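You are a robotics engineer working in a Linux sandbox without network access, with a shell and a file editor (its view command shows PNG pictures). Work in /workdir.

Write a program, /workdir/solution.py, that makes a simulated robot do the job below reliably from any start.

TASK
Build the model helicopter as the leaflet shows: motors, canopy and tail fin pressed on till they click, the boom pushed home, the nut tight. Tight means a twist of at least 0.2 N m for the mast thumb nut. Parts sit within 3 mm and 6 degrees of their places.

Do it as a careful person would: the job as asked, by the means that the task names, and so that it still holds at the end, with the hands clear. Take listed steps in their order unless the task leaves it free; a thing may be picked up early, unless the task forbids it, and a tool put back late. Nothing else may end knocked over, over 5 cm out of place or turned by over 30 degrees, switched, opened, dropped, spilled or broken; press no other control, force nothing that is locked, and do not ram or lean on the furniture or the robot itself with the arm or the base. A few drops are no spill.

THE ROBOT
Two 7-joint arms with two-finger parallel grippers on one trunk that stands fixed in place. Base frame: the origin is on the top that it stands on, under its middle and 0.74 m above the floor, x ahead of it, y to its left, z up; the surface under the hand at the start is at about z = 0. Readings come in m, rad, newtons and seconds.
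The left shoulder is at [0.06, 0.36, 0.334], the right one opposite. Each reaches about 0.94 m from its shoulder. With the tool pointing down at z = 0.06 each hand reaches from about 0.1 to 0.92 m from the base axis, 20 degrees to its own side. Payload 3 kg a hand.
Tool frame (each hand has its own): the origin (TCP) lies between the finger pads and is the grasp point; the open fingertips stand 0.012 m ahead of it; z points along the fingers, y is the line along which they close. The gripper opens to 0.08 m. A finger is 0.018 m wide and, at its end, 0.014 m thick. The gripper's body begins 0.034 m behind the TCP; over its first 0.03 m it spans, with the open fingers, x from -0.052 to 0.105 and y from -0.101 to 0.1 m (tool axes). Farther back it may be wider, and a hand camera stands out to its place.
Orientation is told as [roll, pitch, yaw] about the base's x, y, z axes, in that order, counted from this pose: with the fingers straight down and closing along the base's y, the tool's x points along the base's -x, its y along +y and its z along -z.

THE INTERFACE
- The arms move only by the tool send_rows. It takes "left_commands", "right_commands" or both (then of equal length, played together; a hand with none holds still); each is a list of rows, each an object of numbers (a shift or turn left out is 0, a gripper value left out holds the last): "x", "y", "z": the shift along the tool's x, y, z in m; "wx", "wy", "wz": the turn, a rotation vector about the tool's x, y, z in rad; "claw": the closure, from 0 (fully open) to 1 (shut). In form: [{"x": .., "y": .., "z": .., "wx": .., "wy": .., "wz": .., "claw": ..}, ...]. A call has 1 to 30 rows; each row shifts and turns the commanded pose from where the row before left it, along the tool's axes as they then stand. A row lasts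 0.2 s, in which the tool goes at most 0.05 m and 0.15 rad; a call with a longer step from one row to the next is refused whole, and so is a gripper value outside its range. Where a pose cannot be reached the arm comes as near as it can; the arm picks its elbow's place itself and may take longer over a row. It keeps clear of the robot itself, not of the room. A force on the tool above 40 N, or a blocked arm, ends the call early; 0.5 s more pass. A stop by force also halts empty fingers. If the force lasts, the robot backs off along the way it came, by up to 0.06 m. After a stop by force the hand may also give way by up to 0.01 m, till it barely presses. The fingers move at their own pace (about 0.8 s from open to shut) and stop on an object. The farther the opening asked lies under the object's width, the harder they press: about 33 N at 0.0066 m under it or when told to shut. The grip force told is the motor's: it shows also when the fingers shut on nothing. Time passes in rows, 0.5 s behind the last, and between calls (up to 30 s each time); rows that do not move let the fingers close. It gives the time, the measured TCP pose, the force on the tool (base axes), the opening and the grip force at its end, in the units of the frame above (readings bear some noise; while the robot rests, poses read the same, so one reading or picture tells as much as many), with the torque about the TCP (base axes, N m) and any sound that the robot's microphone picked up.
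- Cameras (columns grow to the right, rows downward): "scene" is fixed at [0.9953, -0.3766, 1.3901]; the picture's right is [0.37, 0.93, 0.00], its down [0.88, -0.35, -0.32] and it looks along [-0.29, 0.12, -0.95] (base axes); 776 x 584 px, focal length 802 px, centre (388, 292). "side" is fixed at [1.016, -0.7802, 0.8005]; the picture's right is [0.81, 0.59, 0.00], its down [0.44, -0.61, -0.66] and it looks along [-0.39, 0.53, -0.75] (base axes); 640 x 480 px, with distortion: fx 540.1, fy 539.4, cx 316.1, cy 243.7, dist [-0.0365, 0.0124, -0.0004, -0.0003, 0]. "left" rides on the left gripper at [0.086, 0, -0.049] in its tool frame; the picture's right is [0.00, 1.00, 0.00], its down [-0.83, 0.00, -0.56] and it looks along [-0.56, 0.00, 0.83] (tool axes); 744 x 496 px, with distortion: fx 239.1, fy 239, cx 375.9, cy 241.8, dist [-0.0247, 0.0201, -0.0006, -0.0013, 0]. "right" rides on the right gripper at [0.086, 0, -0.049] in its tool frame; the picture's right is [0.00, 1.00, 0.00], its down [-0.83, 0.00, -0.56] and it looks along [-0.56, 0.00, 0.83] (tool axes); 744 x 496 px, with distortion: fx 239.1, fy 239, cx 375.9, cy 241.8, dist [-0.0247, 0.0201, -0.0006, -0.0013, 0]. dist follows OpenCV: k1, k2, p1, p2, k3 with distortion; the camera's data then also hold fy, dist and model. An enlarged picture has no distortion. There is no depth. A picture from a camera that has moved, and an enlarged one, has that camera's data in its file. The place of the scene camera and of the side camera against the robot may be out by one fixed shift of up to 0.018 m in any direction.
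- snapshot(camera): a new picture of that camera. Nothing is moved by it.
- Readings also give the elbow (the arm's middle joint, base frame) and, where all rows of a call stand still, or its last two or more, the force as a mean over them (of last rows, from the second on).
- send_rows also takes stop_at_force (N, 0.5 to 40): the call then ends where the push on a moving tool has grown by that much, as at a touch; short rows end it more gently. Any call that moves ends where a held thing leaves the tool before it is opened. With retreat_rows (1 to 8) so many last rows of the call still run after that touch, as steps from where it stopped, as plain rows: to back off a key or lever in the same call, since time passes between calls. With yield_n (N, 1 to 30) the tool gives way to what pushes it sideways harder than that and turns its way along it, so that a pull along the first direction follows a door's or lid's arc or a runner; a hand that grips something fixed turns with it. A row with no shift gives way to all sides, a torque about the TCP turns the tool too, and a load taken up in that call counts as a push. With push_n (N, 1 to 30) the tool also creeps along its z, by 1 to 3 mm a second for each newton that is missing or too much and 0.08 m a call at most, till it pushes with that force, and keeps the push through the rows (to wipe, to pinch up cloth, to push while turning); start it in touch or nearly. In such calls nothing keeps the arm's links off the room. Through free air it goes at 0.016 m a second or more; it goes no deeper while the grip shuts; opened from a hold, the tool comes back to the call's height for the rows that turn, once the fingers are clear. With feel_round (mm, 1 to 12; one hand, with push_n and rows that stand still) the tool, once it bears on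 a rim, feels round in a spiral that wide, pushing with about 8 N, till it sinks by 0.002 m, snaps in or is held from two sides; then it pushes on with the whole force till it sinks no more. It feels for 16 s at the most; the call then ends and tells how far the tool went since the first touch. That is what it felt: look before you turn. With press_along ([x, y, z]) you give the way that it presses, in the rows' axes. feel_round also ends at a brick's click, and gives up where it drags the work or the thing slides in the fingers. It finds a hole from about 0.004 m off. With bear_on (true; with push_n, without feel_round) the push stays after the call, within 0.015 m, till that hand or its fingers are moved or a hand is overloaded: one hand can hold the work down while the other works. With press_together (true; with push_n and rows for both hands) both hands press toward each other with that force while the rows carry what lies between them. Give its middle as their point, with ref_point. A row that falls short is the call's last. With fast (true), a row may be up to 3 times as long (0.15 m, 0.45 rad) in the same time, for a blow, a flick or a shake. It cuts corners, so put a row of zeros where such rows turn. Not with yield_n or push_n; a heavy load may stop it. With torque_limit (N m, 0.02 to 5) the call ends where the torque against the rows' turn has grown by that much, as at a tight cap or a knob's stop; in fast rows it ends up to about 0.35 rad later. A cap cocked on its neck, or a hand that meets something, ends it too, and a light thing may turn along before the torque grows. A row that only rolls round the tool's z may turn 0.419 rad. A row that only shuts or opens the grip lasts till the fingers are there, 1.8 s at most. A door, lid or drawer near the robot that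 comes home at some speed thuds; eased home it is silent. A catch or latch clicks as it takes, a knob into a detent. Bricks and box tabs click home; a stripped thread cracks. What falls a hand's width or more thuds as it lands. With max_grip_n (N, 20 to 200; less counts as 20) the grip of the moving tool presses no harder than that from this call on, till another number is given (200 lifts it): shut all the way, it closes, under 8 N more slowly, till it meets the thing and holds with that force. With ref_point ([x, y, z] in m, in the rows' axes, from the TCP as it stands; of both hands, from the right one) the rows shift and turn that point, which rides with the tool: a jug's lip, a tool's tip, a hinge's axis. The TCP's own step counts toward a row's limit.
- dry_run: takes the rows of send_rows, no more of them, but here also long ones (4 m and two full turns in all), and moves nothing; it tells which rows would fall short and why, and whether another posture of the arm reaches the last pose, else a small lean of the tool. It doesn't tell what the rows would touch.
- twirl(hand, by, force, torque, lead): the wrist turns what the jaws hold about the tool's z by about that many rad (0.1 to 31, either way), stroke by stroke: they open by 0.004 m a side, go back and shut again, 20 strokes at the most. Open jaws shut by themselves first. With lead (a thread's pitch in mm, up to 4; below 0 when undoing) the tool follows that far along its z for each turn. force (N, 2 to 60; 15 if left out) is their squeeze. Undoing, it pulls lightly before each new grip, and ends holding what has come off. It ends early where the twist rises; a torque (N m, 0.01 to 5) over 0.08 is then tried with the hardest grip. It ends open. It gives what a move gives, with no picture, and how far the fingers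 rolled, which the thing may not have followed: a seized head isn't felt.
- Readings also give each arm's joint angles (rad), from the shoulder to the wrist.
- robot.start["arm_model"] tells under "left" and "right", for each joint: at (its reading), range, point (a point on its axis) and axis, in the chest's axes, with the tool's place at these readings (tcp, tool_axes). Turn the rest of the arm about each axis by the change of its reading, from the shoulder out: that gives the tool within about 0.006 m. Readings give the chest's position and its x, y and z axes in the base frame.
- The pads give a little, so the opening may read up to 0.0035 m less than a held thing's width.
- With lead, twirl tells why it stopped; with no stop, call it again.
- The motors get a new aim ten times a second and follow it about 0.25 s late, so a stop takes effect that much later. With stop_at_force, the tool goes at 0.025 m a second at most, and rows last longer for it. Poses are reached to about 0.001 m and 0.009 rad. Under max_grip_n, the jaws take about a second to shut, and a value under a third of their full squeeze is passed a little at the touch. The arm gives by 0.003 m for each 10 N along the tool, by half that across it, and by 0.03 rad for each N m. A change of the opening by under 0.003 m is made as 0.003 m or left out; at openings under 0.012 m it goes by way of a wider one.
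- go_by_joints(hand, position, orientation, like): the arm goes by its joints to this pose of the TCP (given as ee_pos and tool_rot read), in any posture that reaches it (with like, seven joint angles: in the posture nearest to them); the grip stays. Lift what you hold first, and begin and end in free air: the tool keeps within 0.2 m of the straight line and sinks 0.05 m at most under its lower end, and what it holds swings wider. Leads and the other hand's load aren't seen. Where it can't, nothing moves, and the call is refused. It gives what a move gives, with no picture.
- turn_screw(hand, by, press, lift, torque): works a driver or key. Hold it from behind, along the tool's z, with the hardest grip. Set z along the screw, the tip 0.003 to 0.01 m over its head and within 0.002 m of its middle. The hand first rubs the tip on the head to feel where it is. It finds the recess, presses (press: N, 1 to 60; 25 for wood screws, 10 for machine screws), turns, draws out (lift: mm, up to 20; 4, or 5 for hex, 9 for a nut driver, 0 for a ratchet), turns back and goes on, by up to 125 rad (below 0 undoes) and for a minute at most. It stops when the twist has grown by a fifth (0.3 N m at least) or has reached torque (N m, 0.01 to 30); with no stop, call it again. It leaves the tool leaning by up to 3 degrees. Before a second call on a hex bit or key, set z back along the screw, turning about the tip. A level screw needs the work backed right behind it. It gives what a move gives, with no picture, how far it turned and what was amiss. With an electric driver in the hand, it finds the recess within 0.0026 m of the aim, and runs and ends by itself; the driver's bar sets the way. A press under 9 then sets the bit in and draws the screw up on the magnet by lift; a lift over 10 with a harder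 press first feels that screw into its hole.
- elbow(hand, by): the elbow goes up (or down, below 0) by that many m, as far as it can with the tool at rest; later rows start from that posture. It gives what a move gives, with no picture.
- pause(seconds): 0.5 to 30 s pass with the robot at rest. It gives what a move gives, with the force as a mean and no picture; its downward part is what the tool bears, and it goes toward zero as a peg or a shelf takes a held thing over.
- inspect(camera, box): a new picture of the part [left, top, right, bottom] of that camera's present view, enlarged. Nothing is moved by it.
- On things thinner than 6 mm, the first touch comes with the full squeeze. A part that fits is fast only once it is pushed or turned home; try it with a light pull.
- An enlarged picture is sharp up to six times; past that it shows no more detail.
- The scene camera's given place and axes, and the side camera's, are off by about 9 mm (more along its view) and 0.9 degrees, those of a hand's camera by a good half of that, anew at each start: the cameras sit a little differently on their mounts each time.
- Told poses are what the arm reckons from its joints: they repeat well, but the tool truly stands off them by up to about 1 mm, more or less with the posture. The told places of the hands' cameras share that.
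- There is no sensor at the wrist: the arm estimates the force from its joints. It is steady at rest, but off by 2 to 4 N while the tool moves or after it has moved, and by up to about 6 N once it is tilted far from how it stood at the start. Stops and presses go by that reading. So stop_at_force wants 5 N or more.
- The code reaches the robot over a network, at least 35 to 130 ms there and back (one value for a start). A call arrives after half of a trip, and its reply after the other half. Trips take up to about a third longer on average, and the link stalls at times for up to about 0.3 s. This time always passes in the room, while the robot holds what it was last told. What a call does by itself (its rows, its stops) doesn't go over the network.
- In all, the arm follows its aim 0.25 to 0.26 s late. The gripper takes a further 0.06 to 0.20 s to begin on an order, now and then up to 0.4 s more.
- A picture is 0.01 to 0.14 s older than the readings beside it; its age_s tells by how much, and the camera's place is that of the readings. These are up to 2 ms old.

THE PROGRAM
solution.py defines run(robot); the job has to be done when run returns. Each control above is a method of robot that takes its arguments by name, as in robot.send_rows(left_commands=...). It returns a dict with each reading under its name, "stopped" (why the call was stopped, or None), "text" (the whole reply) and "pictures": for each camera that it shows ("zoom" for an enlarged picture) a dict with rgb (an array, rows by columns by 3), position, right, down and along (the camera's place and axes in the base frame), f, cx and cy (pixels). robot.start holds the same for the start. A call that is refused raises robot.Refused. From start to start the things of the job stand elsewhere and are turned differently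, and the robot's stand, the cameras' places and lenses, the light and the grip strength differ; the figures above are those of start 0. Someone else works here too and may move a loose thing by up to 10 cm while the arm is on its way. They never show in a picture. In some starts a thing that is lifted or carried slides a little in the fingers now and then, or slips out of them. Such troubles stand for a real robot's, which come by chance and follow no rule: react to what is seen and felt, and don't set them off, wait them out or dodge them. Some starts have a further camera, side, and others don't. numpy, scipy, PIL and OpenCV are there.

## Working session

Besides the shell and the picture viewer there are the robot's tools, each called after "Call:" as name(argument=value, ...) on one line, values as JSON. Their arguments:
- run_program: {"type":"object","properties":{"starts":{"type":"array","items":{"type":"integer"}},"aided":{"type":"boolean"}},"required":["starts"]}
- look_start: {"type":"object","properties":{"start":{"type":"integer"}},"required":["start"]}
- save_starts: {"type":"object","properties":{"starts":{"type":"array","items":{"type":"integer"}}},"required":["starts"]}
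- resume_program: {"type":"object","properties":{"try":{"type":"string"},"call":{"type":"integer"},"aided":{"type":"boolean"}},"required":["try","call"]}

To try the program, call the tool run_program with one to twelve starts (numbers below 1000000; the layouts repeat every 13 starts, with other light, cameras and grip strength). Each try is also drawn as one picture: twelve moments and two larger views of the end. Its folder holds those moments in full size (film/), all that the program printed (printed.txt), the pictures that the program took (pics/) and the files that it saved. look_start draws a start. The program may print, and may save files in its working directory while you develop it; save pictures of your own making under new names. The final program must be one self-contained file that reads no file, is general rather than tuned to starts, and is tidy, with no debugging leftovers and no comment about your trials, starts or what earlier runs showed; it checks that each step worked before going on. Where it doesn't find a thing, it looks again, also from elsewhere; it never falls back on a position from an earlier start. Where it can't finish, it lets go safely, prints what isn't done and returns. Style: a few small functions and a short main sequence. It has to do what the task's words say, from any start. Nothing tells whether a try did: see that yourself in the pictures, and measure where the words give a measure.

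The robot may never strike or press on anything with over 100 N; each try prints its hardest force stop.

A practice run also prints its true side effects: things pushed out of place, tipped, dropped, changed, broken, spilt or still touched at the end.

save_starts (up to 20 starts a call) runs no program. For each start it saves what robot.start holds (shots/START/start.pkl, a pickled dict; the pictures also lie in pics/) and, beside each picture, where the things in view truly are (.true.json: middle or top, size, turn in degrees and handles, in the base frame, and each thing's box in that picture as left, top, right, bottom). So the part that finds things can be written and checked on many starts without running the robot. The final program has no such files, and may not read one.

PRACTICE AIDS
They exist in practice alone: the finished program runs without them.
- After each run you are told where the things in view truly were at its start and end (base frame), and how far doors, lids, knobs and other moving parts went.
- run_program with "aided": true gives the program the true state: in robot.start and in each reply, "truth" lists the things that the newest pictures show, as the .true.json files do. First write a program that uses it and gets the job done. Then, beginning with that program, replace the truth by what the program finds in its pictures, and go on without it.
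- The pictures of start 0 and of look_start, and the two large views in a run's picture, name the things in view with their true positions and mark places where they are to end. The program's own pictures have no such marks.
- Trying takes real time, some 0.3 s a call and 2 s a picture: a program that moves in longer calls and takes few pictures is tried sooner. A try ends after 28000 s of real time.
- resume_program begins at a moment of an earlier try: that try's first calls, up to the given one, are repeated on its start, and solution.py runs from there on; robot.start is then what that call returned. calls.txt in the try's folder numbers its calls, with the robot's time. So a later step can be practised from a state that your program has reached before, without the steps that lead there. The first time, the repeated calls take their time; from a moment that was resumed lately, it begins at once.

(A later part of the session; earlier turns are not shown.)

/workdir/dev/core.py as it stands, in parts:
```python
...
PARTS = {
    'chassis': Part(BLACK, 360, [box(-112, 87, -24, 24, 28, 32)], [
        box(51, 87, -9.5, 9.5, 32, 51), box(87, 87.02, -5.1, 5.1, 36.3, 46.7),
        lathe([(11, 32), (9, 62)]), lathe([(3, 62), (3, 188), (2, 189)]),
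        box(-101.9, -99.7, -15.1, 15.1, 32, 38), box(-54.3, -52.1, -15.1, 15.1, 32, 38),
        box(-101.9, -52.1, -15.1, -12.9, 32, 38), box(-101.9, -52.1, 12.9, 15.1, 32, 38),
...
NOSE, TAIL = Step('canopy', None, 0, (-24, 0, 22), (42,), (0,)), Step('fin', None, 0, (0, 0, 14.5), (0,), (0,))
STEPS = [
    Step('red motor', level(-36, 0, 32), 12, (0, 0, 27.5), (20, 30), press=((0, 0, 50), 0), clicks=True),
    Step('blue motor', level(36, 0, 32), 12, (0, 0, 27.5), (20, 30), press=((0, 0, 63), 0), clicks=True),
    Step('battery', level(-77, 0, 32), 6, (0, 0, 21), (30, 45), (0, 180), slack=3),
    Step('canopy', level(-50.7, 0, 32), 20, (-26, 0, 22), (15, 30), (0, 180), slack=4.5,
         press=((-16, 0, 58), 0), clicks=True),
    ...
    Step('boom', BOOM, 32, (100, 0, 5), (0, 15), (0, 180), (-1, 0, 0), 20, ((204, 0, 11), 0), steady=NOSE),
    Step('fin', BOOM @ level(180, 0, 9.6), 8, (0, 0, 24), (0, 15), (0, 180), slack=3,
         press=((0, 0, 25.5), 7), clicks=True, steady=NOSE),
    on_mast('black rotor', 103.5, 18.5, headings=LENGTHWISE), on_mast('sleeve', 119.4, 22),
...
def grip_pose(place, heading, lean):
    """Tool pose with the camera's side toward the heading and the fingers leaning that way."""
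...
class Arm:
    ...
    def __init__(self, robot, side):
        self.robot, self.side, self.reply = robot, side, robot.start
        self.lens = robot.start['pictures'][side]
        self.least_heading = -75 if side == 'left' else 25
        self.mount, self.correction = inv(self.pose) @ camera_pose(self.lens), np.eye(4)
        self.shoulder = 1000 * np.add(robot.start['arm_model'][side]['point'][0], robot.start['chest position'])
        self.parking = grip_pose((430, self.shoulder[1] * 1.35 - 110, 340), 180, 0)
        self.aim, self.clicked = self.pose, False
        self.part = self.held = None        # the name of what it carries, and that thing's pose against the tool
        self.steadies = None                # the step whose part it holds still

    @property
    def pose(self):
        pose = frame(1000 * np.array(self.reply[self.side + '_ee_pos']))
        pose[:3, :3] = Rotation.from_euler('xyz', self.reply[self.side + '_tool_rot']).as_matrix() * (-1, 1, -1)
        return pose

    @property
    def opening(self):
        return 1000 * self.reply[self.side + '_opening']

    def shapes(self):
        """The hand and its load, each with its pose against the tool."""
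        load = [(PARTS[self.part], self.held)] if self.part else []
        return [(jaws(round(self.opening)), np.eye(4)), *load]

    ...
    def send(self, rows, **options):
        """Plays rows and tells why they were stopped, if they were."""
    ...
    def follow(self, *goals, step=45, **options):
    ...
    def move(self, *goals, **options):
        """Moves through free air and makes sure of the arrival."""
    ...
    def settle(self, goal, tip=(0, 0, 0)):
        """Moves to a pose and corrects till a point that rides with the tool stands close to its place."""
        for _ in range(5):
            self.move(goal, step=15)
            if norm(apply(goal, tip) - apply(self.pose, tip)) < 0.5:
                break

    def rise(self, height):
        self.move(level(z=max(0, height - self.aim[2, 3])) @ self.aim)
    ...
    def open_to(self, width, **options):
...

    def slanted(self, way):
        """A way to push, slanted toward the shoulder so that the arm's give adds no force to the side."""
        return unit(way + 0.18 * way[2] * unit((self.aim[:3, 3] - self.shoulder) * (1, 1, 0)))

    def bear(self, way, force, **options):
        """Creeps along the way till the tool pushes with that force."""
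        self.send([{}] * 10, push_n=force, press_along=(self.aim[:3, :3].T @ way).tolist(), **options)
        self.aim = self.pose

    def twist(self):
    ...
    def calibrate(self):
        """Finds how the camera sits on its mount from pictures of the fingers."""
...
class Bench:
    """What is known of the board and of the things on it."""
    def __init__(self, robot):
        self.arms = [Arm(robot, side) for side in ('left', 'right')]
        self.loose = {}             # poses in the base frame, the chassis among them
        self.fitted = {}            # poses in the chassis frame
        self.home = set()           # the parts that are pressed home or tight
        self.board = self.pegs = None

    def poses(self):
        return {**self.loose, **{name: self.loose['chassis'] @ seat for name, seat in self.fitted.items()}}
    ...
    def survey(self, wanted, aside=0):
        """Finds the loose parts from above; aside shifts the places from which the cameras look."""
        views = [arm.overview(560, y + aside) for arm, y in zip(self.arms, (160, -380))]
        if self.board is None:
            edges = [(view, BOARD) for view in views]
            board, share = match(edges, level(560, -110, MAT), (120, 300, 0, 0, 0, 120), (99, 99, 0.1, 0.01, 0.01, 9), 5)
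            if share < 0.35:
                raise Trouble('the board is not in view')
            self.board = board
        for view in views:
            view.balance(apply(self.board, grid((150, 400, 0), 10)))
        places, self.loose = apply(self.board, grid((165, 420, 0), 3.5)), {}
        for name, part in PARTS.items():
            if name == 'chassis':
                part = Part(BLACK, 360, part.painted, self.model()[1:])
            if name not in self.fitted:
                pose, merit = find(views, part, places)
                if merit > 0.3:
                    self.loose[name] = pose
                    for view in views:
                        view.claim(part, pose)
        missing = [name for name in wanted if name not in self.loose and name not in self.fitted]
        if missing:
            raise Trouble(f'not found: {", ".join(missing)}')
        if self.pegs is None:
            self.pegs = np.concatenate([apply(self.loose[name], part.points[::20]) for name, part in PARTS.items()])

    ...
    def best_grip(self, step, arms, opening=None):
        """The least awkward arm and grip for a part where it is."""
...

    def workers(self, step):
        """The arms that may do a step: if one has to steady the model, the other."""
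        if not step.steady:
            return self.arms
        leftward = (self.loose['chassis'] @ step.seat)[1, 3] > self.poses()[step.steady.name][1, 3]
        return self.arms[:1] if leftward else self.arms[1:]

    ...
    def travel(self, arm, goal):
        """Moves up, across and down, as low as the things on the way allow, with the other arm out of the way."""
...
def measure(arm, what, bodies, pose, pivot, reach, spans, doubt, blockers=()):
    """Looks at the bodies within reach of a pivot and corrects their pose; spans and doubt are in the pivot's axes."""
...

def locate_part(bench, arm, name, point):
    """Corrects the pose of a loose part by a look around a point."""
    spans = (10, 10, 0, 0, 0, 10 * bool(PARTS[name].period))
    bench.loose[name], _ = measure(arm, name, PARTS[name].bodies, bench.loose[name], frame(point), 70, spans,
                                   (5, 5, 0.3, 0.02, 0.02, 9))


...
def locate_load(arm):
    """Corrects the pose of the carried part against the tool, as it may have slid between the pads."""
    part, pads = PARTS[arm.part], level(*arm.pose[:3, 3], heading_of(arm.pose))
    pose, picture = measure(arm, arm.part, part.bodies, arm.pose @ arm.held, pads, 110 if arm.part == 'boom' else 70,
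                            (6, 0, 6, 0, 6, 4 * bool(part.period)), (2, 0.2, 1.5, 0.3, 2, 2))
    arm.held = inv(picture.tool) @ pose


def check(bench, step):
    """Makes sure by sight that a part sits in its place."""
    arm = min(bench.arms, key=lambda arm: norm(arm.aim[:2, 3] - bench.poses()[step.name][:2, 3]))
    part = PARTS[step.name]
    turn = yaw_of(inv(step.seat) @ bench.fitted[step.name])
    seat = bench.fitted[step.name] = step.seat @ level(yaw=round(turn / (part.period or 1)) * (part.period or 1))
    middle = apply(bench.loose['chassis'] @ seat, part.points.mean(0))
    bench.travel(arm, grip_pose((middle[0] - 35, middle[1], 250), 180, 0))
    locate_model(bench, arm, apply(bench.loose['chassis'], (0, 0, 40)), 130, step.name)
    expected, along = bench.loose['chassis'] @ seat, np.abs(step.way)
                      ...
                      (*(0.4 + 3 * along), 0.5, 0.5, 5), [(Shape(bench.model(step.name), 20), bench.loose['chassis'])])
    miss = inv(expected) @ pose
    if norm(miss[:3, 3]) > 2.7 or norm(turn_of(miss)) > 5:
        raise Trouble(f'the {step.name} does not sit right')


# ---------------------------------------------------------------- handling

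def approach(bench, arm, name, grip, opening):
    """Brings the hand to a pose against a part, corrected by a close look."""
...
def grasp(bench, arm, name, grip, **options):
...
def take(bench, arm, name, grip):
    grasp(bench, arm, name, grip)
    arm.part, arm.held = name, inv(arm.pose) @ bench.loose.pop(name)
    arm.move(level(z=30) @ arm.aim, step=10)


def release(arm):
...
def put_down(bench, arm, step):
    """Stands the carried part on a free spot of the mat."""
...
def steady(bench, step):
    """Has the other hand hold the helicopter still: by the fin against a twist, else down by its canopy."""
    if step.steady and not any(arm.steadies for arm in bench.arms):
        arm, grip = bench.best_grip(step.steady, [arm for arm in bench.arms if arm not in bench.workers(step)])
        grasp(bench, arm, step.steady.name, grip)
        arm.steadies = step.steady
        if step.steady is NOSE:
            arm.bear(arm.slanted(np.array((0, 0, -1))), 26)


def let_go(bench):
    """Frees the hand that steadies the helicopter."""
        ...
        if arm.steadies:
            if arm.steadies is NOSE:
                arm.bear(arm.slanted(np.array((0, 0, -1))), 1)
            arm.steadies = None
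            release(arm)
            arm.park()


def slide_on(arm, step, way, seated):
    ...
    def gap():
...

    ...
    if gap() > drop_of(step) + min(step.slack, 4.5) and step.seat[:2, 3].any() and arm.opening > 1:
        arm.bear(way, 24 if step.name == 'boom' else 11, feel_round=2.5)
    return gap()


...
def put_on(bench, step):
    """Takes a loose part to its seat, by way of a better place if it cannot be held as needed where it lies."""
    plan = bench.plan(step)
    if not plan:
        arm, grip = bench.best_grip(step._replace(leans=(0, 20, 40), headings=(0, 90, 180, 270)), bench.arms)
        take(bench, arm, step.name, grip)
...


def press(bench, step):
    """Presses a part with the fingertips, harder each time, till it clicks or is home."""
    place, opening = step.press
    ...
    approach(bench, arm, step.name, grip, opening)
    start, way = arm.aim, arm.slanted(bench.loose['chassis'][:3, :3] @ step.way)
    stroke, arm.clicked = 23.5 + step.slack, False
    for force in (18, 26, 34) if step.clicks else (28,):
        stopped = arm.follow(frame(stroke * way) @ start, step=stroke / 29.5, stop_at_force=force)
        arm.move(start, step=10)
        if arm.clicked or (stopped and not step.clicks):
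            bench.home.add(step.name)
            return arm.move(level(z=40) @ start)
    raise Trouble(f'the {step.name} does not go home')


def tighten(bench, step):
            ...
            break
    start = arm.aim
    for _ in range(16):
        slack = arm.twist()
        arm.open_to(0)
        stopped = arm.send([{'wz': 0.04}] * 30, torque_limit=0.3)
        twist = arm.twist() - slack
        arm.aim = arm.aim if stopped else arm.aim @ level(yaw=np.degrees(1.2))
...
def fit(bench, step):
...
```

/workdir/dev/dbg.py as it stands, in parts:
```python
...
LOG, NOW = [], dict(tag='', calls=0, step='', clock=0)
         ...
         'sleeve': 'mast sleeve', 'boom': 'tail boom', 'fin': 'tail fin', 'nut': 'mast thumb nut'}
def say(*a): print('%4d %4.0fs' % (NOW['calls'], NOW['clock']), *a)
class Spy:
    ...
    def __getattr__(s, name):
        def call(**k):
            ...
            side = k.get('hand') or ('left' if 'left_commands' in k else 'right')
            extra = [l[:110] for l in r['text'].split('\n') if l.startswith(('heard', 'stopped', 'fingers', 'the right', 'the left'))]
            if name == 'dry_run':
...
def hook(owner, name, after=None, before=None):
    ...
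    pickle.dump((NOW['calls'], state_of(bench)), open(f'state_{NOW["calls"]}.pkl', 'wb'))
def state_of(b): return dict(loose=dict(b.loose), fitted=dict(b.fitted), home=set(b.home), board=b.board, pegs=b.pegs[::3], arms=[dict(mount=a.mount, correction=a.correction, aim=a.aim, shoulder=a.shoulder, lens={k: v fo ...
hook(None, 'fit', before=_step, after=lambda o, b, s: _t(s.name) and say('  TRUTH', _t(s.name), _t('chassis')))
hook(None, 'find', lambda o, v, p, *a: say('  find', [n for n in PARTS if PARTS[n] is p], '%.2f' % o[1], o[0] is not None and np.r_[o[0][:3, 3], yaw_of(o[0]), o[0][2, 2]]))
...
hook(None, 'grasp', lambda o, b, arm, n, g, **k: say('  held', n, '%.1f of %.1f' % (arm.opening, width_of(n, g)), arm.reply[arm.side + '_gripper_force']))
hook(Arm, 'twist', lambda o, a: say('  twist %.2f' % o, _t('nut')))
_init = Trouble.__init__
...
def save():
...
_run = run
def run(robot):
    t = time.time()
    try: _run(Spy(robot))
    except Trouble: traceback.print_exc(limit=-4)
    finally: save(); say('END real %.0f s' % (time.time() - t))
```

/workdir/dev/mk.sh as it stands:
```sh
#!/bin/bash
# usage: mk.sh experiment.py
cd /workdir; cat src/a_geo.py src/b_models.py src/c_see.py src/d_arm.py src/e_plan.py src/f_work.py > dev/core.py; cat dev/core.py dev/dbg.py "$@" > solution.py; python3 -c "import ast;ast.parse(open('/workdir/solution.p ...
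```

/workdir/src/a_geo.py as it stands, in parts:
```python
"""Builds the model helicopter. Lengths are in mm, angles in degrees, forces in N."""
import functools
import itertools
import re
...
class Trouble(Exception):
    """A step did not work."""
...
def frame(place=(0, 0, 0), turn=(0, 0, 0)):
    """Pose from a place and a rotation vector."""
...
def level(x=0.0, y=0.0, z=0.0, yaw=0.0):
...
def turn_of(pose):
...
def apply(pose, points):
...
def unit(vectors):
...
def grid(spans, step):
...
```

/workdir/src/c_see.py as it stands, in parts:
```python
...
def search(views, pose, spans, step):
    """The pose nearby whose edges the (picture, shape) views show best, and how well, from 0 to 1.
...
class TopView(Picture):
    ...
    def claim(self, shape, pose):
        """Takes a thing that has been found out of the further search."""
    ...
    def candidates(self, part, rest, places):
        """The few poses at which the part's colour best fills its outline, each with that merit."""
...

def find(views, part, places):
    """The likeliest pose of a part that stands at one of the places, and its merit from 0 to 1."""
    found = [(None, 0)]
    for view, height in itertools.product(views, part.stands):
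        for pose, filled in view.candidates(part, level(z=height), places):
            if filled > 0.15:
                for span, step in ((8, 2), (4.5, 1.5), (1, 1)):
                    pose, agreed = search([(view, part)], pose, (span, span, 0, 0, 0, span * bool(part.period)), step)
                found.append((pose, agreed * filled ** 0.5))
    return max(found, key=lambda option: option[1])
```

View /workdir/m.png

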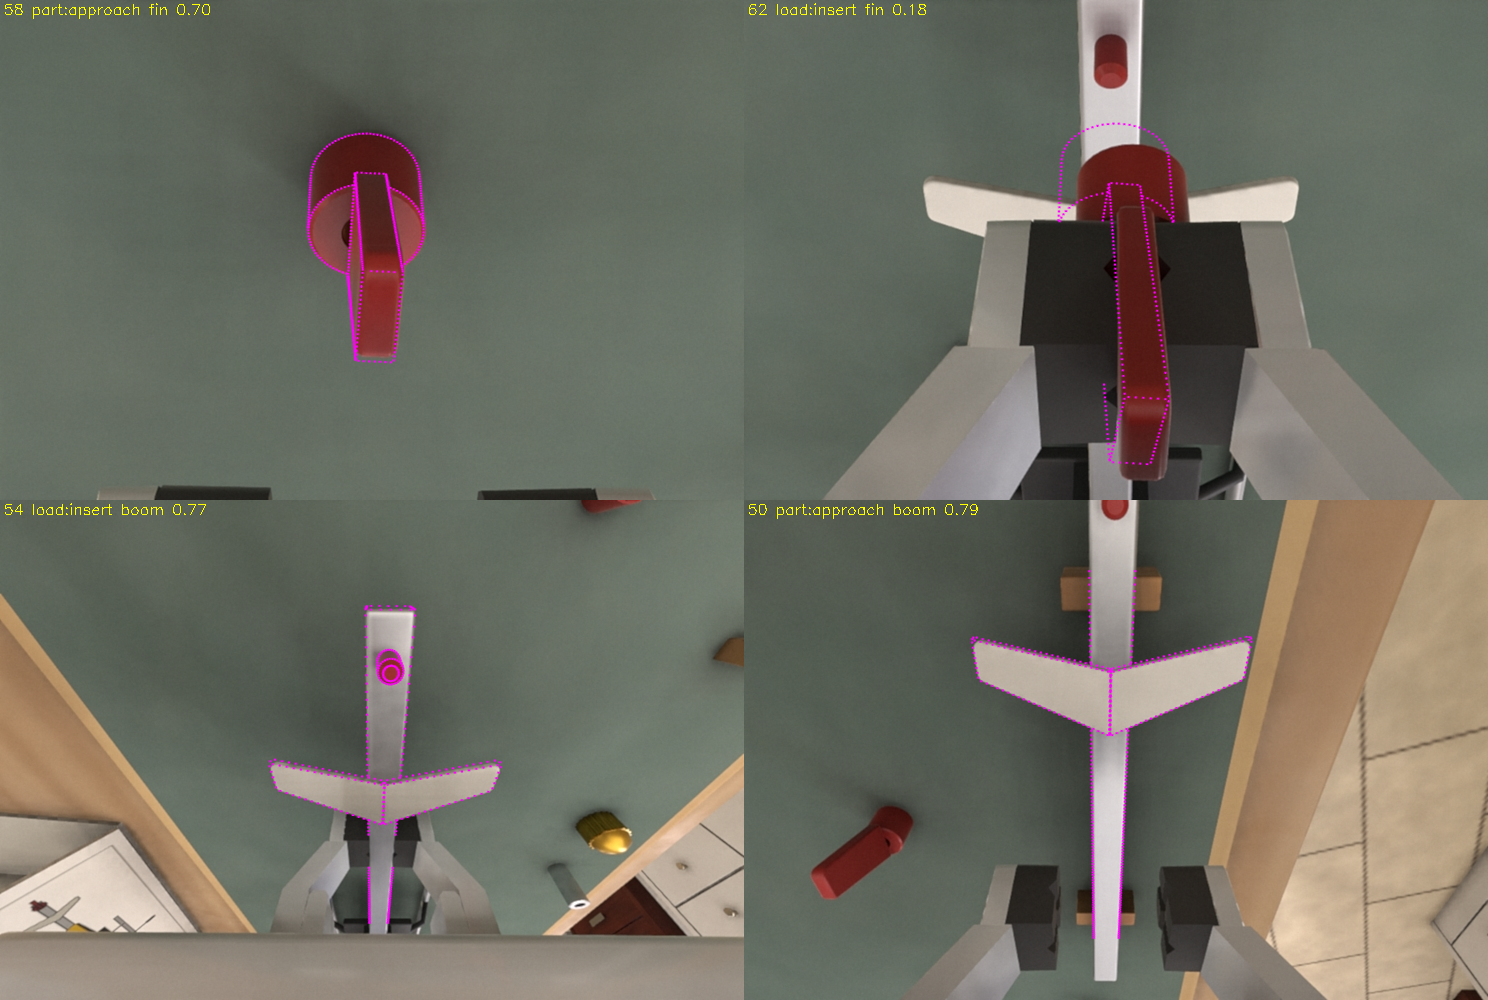

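```bash
cd /workdir; cp -r src old/src3; python3 - <<'EOF'
import re
def sub(path, old, new):
    s = open(path).read(); assert s.count(old) == 1, (path, old, s.count(old)); open(path, 'w').write(s.replace(old, new))
B, C, D, E, F = ('src/%s.py' % n for n in ('b_models', 'c_see', 'd_arm', 'e_plan', 'f_work'))
sub(B, "press=((0, 0, 50), 0)", "press=((0, 0, 43), 10.5)")
sub(B, "press=((0, 0, 63), 0)", "press=((0, 0, 43), 10.5)")
sub(B, "8, (0, 0, 24), (0, 15), (0, 180), slack=3,\n         press=((0, 0, 25.5), 7)", "8, (0, 0, 14.5), (0, 15), (0, 180), slack=3,\n         press=((0, 0, 25.5), 7.5)")

sub(C, '''def find(views, part, places):
    """The likeliest pose of a part that stands at one of the places, and its merit from 0 to 1."""
    found = [(None, 0)]
    for view, height in itertools.product(views, part.stands):
        for pose, filled in view.candidates(part, level(z=height), places):
            if filled > 0.15:
                for span, step in ((8, 2), (4.5, 1.5), (1, 1)):
                    pose, agreed = search([(view, part)], pose, (span, span, 0, 0, 0, span * bool(part.period)), step)
                found.append((pose, agreed * filled ** 0.5))
    return max(found, key=lambda option: option[1])
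''', '''def find(views, part, places, last_seen=None):
    """The likeliest pose of a part that stands at one of the places, and its merit from 0 to 1."""
    def climb(view, pose, filled):
        for span, step in ((8, 2), (4.5, 1.5), (1, 1)):
            pose, agreed = search([(view, part)], pose, (span, span, 0, 0, 0, span * bool(part.period)), step)
        return agreed * filled ** 0.5, pose

    found = [(0, None)] + [climb(view, last_seen, 0.6) for view in views if last_seen is not None]
    if max(merit for merit, _ in found) < 0.45:
        for view, height in itertools.product(views, part.stands):
            found += [climb(view, *option) for option in view.candidates(part, level(z=height), places) if option[1] > 0.15]
    return max(found, key=lambda option: option[0])[::-1]
''')

sub(D, '''    def slanted(self, way):
        """A way to push, slanted toward the shoulder so that the arm's give adds no force to the side."""
        return unit(way + 0.18 * way[2] * unit((self.aim[:3, 3] - self.shoulder) * (1, 1, 0)))

    def bear(self, way, force, **options):
        """Creeps along the way till the tool pushes with that force."""
        self.send([{}] * 10, push_n=force, press_along=(self.aim[:3, :3].T @ way).tolist(), **options)
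        self.aim = self.pose
''', '''    def bear(self, way, force, stroke=8):
        """Creeps till the tool pushes that hard along the way and not to the side, or till something clicks."""
        start, self.clicked = self.pose, False
        for _ in range(25):
            felt = self.force - self.unloaded
            push = -felt @ way
            if abs(force - push) < 1.5 or self.clicked or abs((self.pose - start)[:3, 3] @ way) > stroke:
                break
            if self.follow(frame(0.3 * np.clip(force - push, -9, 9) * way + 0.15 * (felt + push * way)) @ self.aim):
                break

    def relax(self):
        """Gives way till the tool no longer pushes on anything."""
        for _ in range(8):
            felt = self.force - self.unloaded
            if norm(felt) < 3:
                break
            self.follow(frame(felt * (0.2, 0.2, 0.3)) @ self.aim)
        self.aim = self.pose

    def feel_in(self, way, force):
        """Feels round for the hole that the load has missed, and pushes it in."""
        self.send([{}] * 10, push_n=force, press_along=(self.aim[:3, :3].T @ way).tolist(), feel_round=2.5)
        self.relax()
''')
sub(D, '''    def shapes(self):''', '''    @property
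    def force(self):
        return np.array(self.reply[self.side + '_ft_force'])

    def shapes(self):''')
sub(D, '''        self.aim, self.clicked = self.pose, False
''', '''        self.aim, self.unloaded, self.clicked = self.pose, self.force, False
''')
sub(D, '''            if norm(apply(goal, tip) - apply(self.pose, tip)) < 0.5:
                break
''', '''            if norm(apply(goal, tip) - apply(self.pose, tip)) < 0.5:
                break
        self.unloaded = self.force
''')

sub(E, '''        places, self.loose = apply(self.board, grid((165, 420, 0), 3.5)), {}
''', '''        places = apply(self.board, grid((165, 420, 0), 3.5))
''')
sub(E, '''                pose, merit = find(views, part, places)
                if merit > 0.3:
                    self.loose[name] = pose
                    for view in views:
                        view.claim(part, pose)
        missing = [name for name in wanted if name not in self.loose and name not in self.fitted]
        if missing:
''', '''                pose, merit = find(views, part, places, self.loose.get(name))
                if merit > 0.3:
                    self.loose[name] = pose
                    for view in views:
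                        view.claim(part, pose)
                elif name in wanted:
                    missing.append(name)
        if missing:
''')
sub(E, "        places = apply(self.board, grid((165, 420, 0), 3.5))\n", "        places, missing = apply(self.board, grid((165, 420, 0), 3.5)), []\n")

sub(F, '''def locate_part(bench, arm, name, point):
    """Corrects the pose of a loose part by a look around a point."""
    spans = (10, 10, 0, 0, 0, 10 * bool(PARTS[name].period))
    bench.loose[name], _ = measure(arm, name, PARTS[name].bodies, bench.loose[name], frame(point), 70, spans,
                                   (5, 5, 0.3, 0.02, 0.02, 9))
''', '''def locate_part(bench, arm, name, point, turn=10):
    """Corrects the pose of a loose part by a look around a point; turn is how far its rim may have gone round."""
    spans = (10, 10, 0, 0, 0, turn * bool(PARTS[name].period))
    bench.loose[name], _ = measure(arm, name, PARTS[name].bodies, bench.loose[name], frame(point), 70, spans,
                                   (5, 5, 0.3, 0.02, 0.02, turn))


def glance(bench, name):
    """Finds from nearby which way a small part is turned."""
    part, (x, y, z) = PARTS[name], bench.loose[name][:3, 3]
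    arm = bench.nearest_arm((x, y))
    bench.travel(arm, grip_pose((x + 20, y, 130), 180, 15))
    locate_part(bench, arm, name, (x, y, z), np.radians(part.period / 2) * part.radius)
''')
sub(E, '''    def workers(self, step):''', '''    def nearest_arm(self, place):
        return min(self.arms, key=lambda arm: norm(arm.aim[:2, 3] - place) + norm(arm.shoulder[:2] - place))

    def workers(self, step):''')
sub(F, "(6, 0, 6, 0, 6, 4 * bool(part.period)), (2, 0.2, 1.5, 0.3, 2, 2))", "(14, 0, 14, 0, 8, 4 * bool(part.period)), (2, 0.2, 1.5, 0.3, 2, 2))")
sub(F, '''    arm = min(bench.arms, key=lambda arm: norm(arm.aim[:2, 3] - bench.poses()[step.name][:2, 3]))
    part = PARTS[step.name]
''', '''    arm, part = bench.nearest_arm(bench.poses()[step.name][:2, 3]), PARTS[step.name]
''')
sub(F, '''    miss = inv(expected) @ pose
    if norm(miss[:3, 3]) > 2.7 or norm(turn_of(miss)) > 5:
        raise Trouble(f'the {step.name} does not sit right')
''', '''    miss = inv(expected) @ pose
    bench.fitted[step.name] = seat @ miss
    if step.press and step.name not in bench.home and -miss[:3, 3] @ step.way > 0.9:
        raise Trouble(f'the {step.name} is not home')
    if norm(miss[:3, 3]) > 2.7 or norm(turn_of(miss)) > 5:
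        raise Trouble(f'the {step.name} does not sit right')
    bench.fitted[step.name] = seat
''')
sub(F, "    arm.part, arm.held = name, inv(arm.pose) @ bench.loose.pop(name)\n", "    arm.part, arm.held = name, inv(grip)\n    del bench.loose[name]\n")
sub(F, '''    if step.steady and not any(arm.steadies for arm in bench.arms):
        arm, grip = bench.best_grip(step.steady, [arm for arm in bench.arms if arm not in bench.workers(step)])
        grasp(bench, arm, step.steady.name, grip)
        arm.steadies = step.steady
        if step.steady is NOSE:
            arm.bear(arm.slanted(np.array((0, 0, -1))), 26)
''', '''    for arm in set(bench.arms) - set(bench.workers(step)):
        if not arm.steadies:
            grasp(bench, arm, step.steady.name, bench.best_grip(step.steady, [arm])[1])
            arm.steadies = step.steady
        if step.steady is NOSE:
            arm.send([{}])
            arm.bear(DOWN, 24)
''')
sub(F, '''            if arm.steadies is NOSE:
                arm.bear(arm.slanted(np.array((0, 0, -1))), 1)
            arm.steadies = None
''', '''            arm.send([{}])
            arm.relax()
            arm.steadies = None
''')
sub(B, "MAT = 9\n", "MAT, DOWN = 9, np.array((0, 0, -1))\n")
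sub(F, "        arm.bear(way, 24 if step.name == 'boom' else 11, feel_round=2.5)\n", "        arm.feel_in(way, 24 if step.name == 'boom' else 11)\n")
sub(F, '''    plan = bench.plan(step)
    if not plan:
        arm, grip''', '''    if PARTS[step.name].period and PARTS[step.name].radius < 50:
        glance(bench, step.name)
    plan = bench.plan(step)
    if not plan:
        arm, grip''')
sub(F, '''    """Presses a part with the fingertips, harder each time, till it clicks or is home."""''', '''    """Presses a part home with the fingertips."""''')
sub(F, '''    start, way = arm.aim, arm.slanted(bench.loose['chassis'][:3, :3] @ step.way)
    stroke, arm.clicked = 23.5 + step.slack, False
    for force in (18, 26, 34) if step.clicks else (28,):
        stopped = arm.follow(frame(stroke * way) @ start, step=stroke / 29.5, stop_at_force=force)
        arm.move(start, step=10)
        if arm.clicked or (stopped and not step.clicks):
            bench.home.add(step.name)
            return arm.move(level(z=40) @ start)
    raise Trouble(f'the {step.name} does not go home')
''', '''    start = arm.aim
    arm.bear(bench.loose['chassis'][:3, :3] @ step.way, 33 if step.clicks else 27, 5 + step.slack + 14 * bool(step.steady))
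    if arm.clicked:
        bench.home.add(step.name)
    arm.move(start, level(z=40) @ start, step=10)
''')
s = open(F).read()
s = s[:s.index('def run(robot):')] + '''def free_hands(bench, step):
    """Gets both hands empty and out of the way."""
    let_go(bench)
    for arm in bench.arms:
        if arm.part:
            arm.open_to(0)
        if arm.part and arm.opening > 1:
            put_down(bench, arm, step)
        elif arm.aim[2, 3] < 240:
            release(arm)
        arm.part = None
        arm.rise(300)


def persist(bench, step):
    """Does a step; after a failure, looks over the board again, each time from elsewhere, and tries anew."""
    for attempt, aside in enumerate((0, 0, 70, -70, 0, 40)):
        try:
            if attempt:
                free_hands(bench, step)
            if attempt or bench.pegs is None:
                bench.survey(PARTS if bench.pegs is None else ('chassis', step.name), aside)
            return fit(bench, step)
        except (Trouble, bench.refused) as trouble:
            reason = trouble
    raise Trouble(reason)


def run(robot):
    bench, left = Bench(robot), list(STEPS)
    try:
        for arm in bench.arms:
            arm.rise(330)
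            arm.calibrate()
        while left:
            persist(bench, left[0])
            left.pop(0)
    except (Trouble, robot.Refused) as trouble:
        print(f'Not done: {", ".join(step.name for step in left)}; {trouble}.')
        with contextlib.suppress(Trouble, robot.Refused):
            free_hands(bench, left[0])
'''
open(F, 'w').write(s)
sub('src/a_geo.py', 'import functools\n', 'import contextlib\nimport functools\n')
sub(E, "        self.board = self.pegs = None\n", "        self.board = self.pegs = None\n        self.refused = robot.Refused\n")

G = 'dev/dbg.py'
sub(G, "def say(*a): print('%4d %4.0fs' % (NOW['calls'], NOW['clock']), *a)", """LINES = []
def say(*a):
    LINES.append(' '.join(map(str, ('%4d %4.0fs' % (NOW['calls'], NOW['clock']), *a))))
    if a[0] == 'TROUBLE' or str(a[0]).startswith('END'): print(LINES[-1][:110])
    if NOW.get('live'): open('log.txt', 'a').write(LINES[-1] + '\\n')
    else: print(LINES[-1])""")
sub(G, "    t = time.time()\n    try: _run(Spy(robot))\n    except Trouble: traceback.print_exc(limit=-4)\n    finally: save(); say('END real %.0f s' % (time.time() - t))", "    t = time.time(); NOW['live'] = True\n    try: _run(Spy(robot))\n    finally: save(); say('END real %.0f s cpu %.0f s' % (time.time() - t, time.process_time()))")
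sub(G, "extra = [l[:110] for l", "extra = [l.replace('the force on the tool changed by as much as was asked', 'force').split('; the commanded')[0][:130] for l")
sub(G, "hook(Arm, 'twist'", """def _f(a): return a.side, a.pose[:3, 3], 'F', a.force - a.unloaded, 'aim', (a.aim - a.pose)[:3, 3]
hook(Arm, 'bear', lambda o, a, way, f, *r: say('  bear', f, *_f(a), a.clicked), lambda a, *r: say('  pre ', *_f(a)))
hook(Arm, 'relax', lambda o, a: say('  relaxed', *_f(a)), lambda a: say('  relax', *_f(a)))
hook(Arm, 'twist'""")
sub(G, "pegs=b.pegs[::3]", "pegs=b.pegs")
sub(G, "before=_step,", "before=_step,")
EOF
dev/mk.sh; (while true; do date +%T; ps -eo pcpu,rss,cmd --sort=-pcpu | head -4 | cut -c1-150; sleep 120; done > /tmp/top.txt 2>&1 &) ; echo
```

```text
(no output)
```

Call:
run_program(starts=[0,1,3,8], aided=true)

```text
start 0: the program did not end by itself; ended at 206 s after 154 calls; force stops 0; side effects: kh canopy is still touched; picture: runs/022_start0/film.png
truly, at the start (base frame, m): helicopter chassis middle [0.502, -0.273, 0.104], turned 90.0 degrees; flight battery middle [0.422, -0.427, 0.019], turned 94.0 degrees; white main gear middle [0.447, 0.14, 0.016], turned 90.0 degrees; grey main gear middle [0.55, 0.14, 0.016], turned 90.0 degrees; swash plate middle [0.642, -0.222, 0.016], turned 90.0 degrees; mast sleeve middle [0.642, -0.162, 0.022], turned 90.0 degrees; black rotor middle [0.532, -0.62, 0.017], turned -180.0 degrees; yellow rotor middle [0.532, -0.56, 0.017], turned -180.0 degrees; balance bar middle [0.512, -0.504, 0.016], turned 90.0 degrees; tail boom middle [0.647, 0.063, 0.03], turned 90.0 degrees; red motor middle [0.642, -0.342, 0.026], turned 90.0 degrees; blue motor middle [0.642, -0.287, 0.033], turned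 90.0 degrees; helicopter canopy middle [0.632, -0.43, 0.031], turned 90.0 degrees; mast thumb nut middle [0.642, -0.107, 0.019], turned 90.0 degrees; tail fin middle [0.567, 0.049, 0.03], turned 90.0 degrees; helicopter leaflet middle [0.237, -0.28, 0.133], turned 92.0 degrees
truly, at the end (base frame, m): helicopter chassis middle [0.501, -0.275, 0.104], turned 89.0 degrees; flight battery middle [0.5, -0.341, 0.051], turned -90.0 degrees; white main gear middle [0.447, 0.14, 0.016], turned 90.0 degrees; grey main gear middle [0.55, 0.14, 0.016], turned 90.0 degrees; swash plate middle [0.642, -0.222, 0.016], turned 90.0 degrees; mast sleeve middle [0.642, -0.162, 0.022], turned 90.0 degrees; black rotor middle [0.532, -0.62, 0.017], turned -180.0 degrees; yellow rotor middle [0.532, -0.56, 0.017], turned -180.0 degrees; balance bar middle [0.512, -0.504, 0.016], turned 90.0 degrees; tail boom middle [0.647, 0.063, 0.03], turned 90.0 degrees; red motor middle [0.501, -0.3, 0.059], turned 60.0 degrees; blue motor middle [0.501, -0.228, 0.067], turned 91.0 degrees; helicopter canopy middle [0.632, -0.43, 0.06], turned 90.0 degrees; mast thumb nut middle [0.642, -0.107, 0.019], turned 90.0 degrees; tail fin middle [0.567, 0.049, 0.03], turned 90.0 degrees; helicopter project board middle [0.532, -0.232, 0.011], turned 90.0 degrees

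start 1: the program ran to its end; ended at 703 s after 524 calls; force stops 3, the hardest at 44 N; side effects: none; picture: runs/022_start1/film.png
truly, at the start (base frame, m): helicopter chassis middle [0.517, -0.26, 0.104], turned 91.0 degrees; flight battery middle [0.439, -0.415, 0.019], turned 95.0 degrees; white main gear middle [0.456, 0.152, 0.016], turned 91.0 degrees; grey main gear middle [0.559, 0.154, 0.016], turned 91.0 degrees; swash plate middle [0.656, -0.207, 0.016], turned 91.0 degrees; mast sleeve middle [0.655, -0.147, 0.022], turned 91.0 degrees; black rotor middle [0.552, -0.607, 0.017], turned -179.0 degrees; yellow rotor middle [0.551, -0.547, 0.017], turned -179.0 degrees; balance bar middle [0.53, -0.491, 0.016], turned 91.0 degrees; tail boom middle [0.657, 0.078, 0.03], turned 91.0 degrees; red motor middle [0.658, -0.327, 0.026], turned 91.0 degrees; blue motor middle [0.657, -0.272, 0.033], turned 91.0 degrees; helicopter canopy middle [0.649, -0.415, 0.031], turned 91.0 degrees; mast thumb nut middle [0.654, -0.092, 0.019], turned 91.0 degrees; tail fin middle [0.577, 0.063, 0.03], turned 91.0 degrees; helicopter leaflet middle [0.237, -0.276, 0.133], turned 89.0 degrees
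truly, at the end (base frame, m): helicopter chassis middle [0.518, -0.275, 0.104], turned 92.0 degrees; flight battery middle [0.519, -0.34, 0.053], turned -88.0 degrees; white main gear middle [0.517, -0.264, 0.078], turned 93.0 degrees; grey main gear middle [0.517, -0.264, 0.092], turned 122.0 degrees; swash plate middle [0.517, -0.264, 0.106], turned 91.0 degrees; mast sleeve middle [0.655, -0.147, 0.022], turned 91.0 degrees; black rotor middle [0.552, -0.607, 0.017], turned -179.0 degrees; yellow rotor middle [0.551, -0.547, 0.017], turned -179.0 degrees; balance bar middle [0.53, -0.491, 0.016], turned 91.0 degrees; tail boom middle [0.511, -0.114, 0.054], turned 93.0 degrees; red motor middle [0.518, -0.299, 0.06], turned 109.0 degrees; blue motor middle [0.516, -0.228, 0.065], turned 94.0 degrees; helicopter canopy middle [0.52, -0.356, 0.063], turned 91.0 degrees; mast thumb nut middle [0.654, -0.092, 0.019], turned 91.0 degrees; tail fin middle [0.511, 0.075, 0.03], turned -88.0 degrees; helicopter project board middle [0.546, -0.219, 0.011], turned 91.0 degrees
  42   68s TROUBLE the right arm did not get where it should (stopped in row 5 (right hand): the held thing le
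 299  405s TROUBLE the fingers missed the swash plate
 454  613s TROUBLE no grip gets the fin to its place
 460  624s TROUBLE the left arm did not get where it should (stopped in row 5 (left hand): the force on the to
 464  628s TROUBLE the right arm did not get where it should (out of reach)
 470  635s TROUBLE the right arm did not get where it should (stopped in row 1 (right hand): the force on the 
 476  641s TROUBLE the left arm did not get where it should (stopped in row 3 (left hand): the force on the to
 520  697s TROUBLE no grip gets the fin to its place
 520  697s TROUBLE no grip gets the fin to its place
Not done: fin, black rotor, sleeve, yellow rotor, balance bar, nut; no grip gets the fin to its place.
 524  703s END real 1479 s cpu 172 s

start 3: the program did not end by itself; ended at 434 s after 334 calls; force stops 0; side effects: kh canopy is still touched; kh boom is still touched; picture: runs/022_start3/film.png
truly, at the start (base frame, m): helicopter chassis middle [0.56, -0.211, 0.104], turned 90.0 degrees; flight battery middle [0.48, -0.365, 0.019], turned 94.0 degrees; white main gear middle [0.505, 0.202, 0.016], turned 90.0 degrees; grey main gear middle [0.608, 0.202, 0.016], turned 90.0 degrees; swash plate middle [0.7, -0.16, 0.016], turned 90.0 degrees; mast sleeve middle [0.7, -0.1, 0.022], turned 90.0 degrees; black rotor middle [0.59, -0.558, 0.017], turned -180.0 degrees; yellow rotor middle [0.59, -0.498, 0.017], turned -180.0 degrees; balance bar middle [0.57, -0.442, 0.016], turned 90.0 degrees; tail boom middle [0.705, 0.125, 0.03], turned 90.0 degrees; red motor middle [0.7, -0.28, 0.026], turned 90.0 degrees; blue motor middle [0.7, -0.225, 0.033], turned 90.0 degrees; helicopter canopy middle [0.69, -0.368, 0.031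], turned 90.0 degrees; mast thumb nut middle [0.7, -0.045, 0.019], turned 90.0 degrees; tail fin middle [0.625, 0.111, 0.03], turned 90.0 degrees; helicopter project board middle [0.59, -0.17, 0.011], turned 90.0 degrees
truly, at the end (base frame, m): helicopter chassis middle [0.561, -0.212, 0.104], turned 90.0 degrees; flight battery middle [0.56, -0.277, 0.053], turned -90.0 degrees; white main gear middle [0.561, -0.201, 0.078], turned 87.0 degrees; grey main gear middle [0.561, -0.201, 0.092], turned 109.0 degrees; swash plate middle [0.561, -0.201, 0.105], turned 89.0 degrees; mast sleeve middle [0.7, -0.1, 0.022], turned 90.0 degrees; black rotor middle [0.59, -0.558, 0.017], turned -180.0 degrees; yellow rotor middle [0.59, -0.498, 0.017], turned -180.0 degrees; balance bar middle [0.57, -0.442, 0.016], turned 90.0 degrees; tail boom middle [0.562, -0.007, 0.054], turned 89.0 degrees; red motor middle [0.56, -0.237, 0.06], turned 124.0 degrees; blue motor middle [0.561, -0.165, 0.067], turned -128.0 degrees; helicopter canopy middle [0.56, -0.294, 0.063], turned 90.0 degrees; mast thumb nut middle [0.7, -0.045, 0.019], turned 90.0 degrees; tail fin middle [0.625, 0.111, 0.03], turned 90.0 degrees; helicopter project board middle [0.59, -0.17, 0.011], turned 90.0 degrees
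 226  294s TROUBLE the white gear does not sit right

start 8: the program did not end by itself; ended at 249 s after 193 calls; force stops 0; side effects: none; picture: runs/022_start8/film.png
truly, at the start (base frame, m): helicopter chassis middle [0.575, -0.031, 0.104], turned 90.0 degrees; flight battery middle [0.495, -0.185, 0.019], turned 94.0 degrees; white main gear middle [0.521, 0.382, 0.016], turned 90.0 degrees; grey main gear middle [0.624, 0.381, 0.016], turned 90.0 degrees; swash plate middle [0.715, 0.019, 0.016], turned 90.0 degrees; mast sleeve middle [0.715, 0.079, 0.022], turned 90.0 degrees; black rotor middle [0.605, -0.379, 0.017], turned 180.0 degrees; yellow rotor middle [0.605, -0.319, 0.017], turned 180.0 degrees; balance bar middle [0.585, -0.262, 0.016], turned 90.0 degrees; tail boom middle [0.721, 0.304, 0.03], turned 90.0 degrees; red motor middle [0.715, -0.101, 0.026], turned 90.0 degrees; blue motor middle [0.715, -0.046, 0.033], turned 90.0 degrees; helicopter canopy middle [0.705, -0.189, 0.031], turned 90.0 degrees; mast thumb nut middle [0.715, 0.134, 0.019], turned 90.0 degrees; tail fin middle [0.641, 0.291, 0.03], turned 90.0 degrees; helicopter leaflet middle [0.277, -0.08, 0.133], turned 76.0 degrees
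truly, at the end (base frame, m): helicopter chassis middle [0.575, -0.034, 0.104], turned 90.0 degrees; flight battery middle [0.575, -0.099, 0.052], turned 90.0 degrees; white main gear middle [0.521, 0.382, 0.016], turned 90.0 degrees; grey main gear middle [0.624, 0.381, 0.016], turned 90.0 degrees; swash plate middle [0.715, 0.019, 0.016], turned 90.0 degrees; mast sleeve middle [0.715, 0.079, 0.022], turned 90.0 degrees; black rotor middle [0.605, -0.378, 0.017], turned 180.0 degrees; yellow rotor middle [0.605, -0.318, 0.017], turned 180.0 degrees; balance bar middle [0.585, -0.262, 0.016], turned 90.0 degrees; tail boom middle [0.721, 0.304, 0.03], turned 90.0 degrees; red motor middle [0.575, -0.059, 0.06], turned 148.0 degrees; blue motor middle [0.576, 0.013, 0.065], turned -60.0 degrees; helicopter canopy middle [0.652, -0.165, 0.031], turned 103.0 degrees; mast thumb nut middle [0.716, 0.134, 0.019], turned 90.0 degrees; tail fin middle [0.641, 0.291, 0.03], turned 90.0 degrees; helicopter project board middle [0.605, 0.01, 0.011], turned 90.0 degrees
 176  234s TROUBLE the right arm did not get where it should (stopped in row 4 (right hand): the held thing le
```

```bash
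cd /workdir; free -m; cat /sys/fs/cgroup/memory.max 2>/dev/null; cat /sys/fs/cgroup/memory.events 2>/dev/null; cat /tmp/top.txt | head -60; for s in 0 3 8; do ls runs/022_start$s; tail -3 runs/022_start$s/printed.txt; tail -2 runs/022_start$s/calls.txt; done
```

```text
               total        used        free      shared  buff/cache   available
Mem:            3984         277        3806          13          49        3706
Swap:              0           0           0
21:29:11
%CPU   RSS CMD
 0.2 13448 /process_api --firecracker-init --addr 0.0.0.0:2024 --max-ws-buffer-size 32768 --block-local-connections --log-vsock-port 5002 --control-vs
 0.2     0 [kdamond.0]
21:31:11
%CPU   RSS CMD
21:33:11
%CPU   RSS CMD
21:35:11
%CPU   RSS CMD
21:37:11
%CPU   RSS CMD
20.0  3428 cut -c1-150
21:39:12
%CPU   RSS CMD
21:41:12
%CPU   RSS CMD
21:44:57
%CPU   RSS CMD
15.1     0 [sh] <defunct>
14.8  4104 /bin/sh -c { T=/workdir/runs/022_start3/.link/.in.tar.ca1781d3e9b04fc893f6062661b6dcfa.tmp; R=$(( 10000000 + $$ )); T=${T%???????.tmp}${R#?
21:46:57
%CPU   RSS CMD
 0.8     0 [kswapd0]
21:48:57
%CPU   RSS CMD
 0.8     0 [kswapd0]
21:50:57
%CPU   RSS CMD
 0.8     0 [kswapd0]
21:52:57
%CPU   RSS CMD
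 0.8     0 [kswapd0]
calls.txt
film
film.png
log.txt
pics
printed.txt
solution.py
state_143.pkl
state_26.pkl
state_54.pkl
state_93.pkl
153 203.1 s send_rows
154 206.4 s send_rows
calls.txt
film
film.png
log.txt
pics
printed.txt
solution.py
state_113.pkl
state_157.pkl
state_196.pkl
state_240.pkl
state_245.pkl
state_26.pkl
state_277.pkl
state_305.pkl
state_69.pkl
 226  294s TROUBLE the white gear does not sit right
333 433.9 s send_rows
334 434.0 s inspect
calls.txt
film
film.png
log.txt
pics
printed.txt
solution.py
state_118.pkl
state_162.pkl
state_26.pkl
state_76.pkl
 176  234s TROUBLE the right arm did not get where it should (stopped in row 4 (right hand): the held thing le
192 249.3 s inspect
193 249.4 s inspect
```

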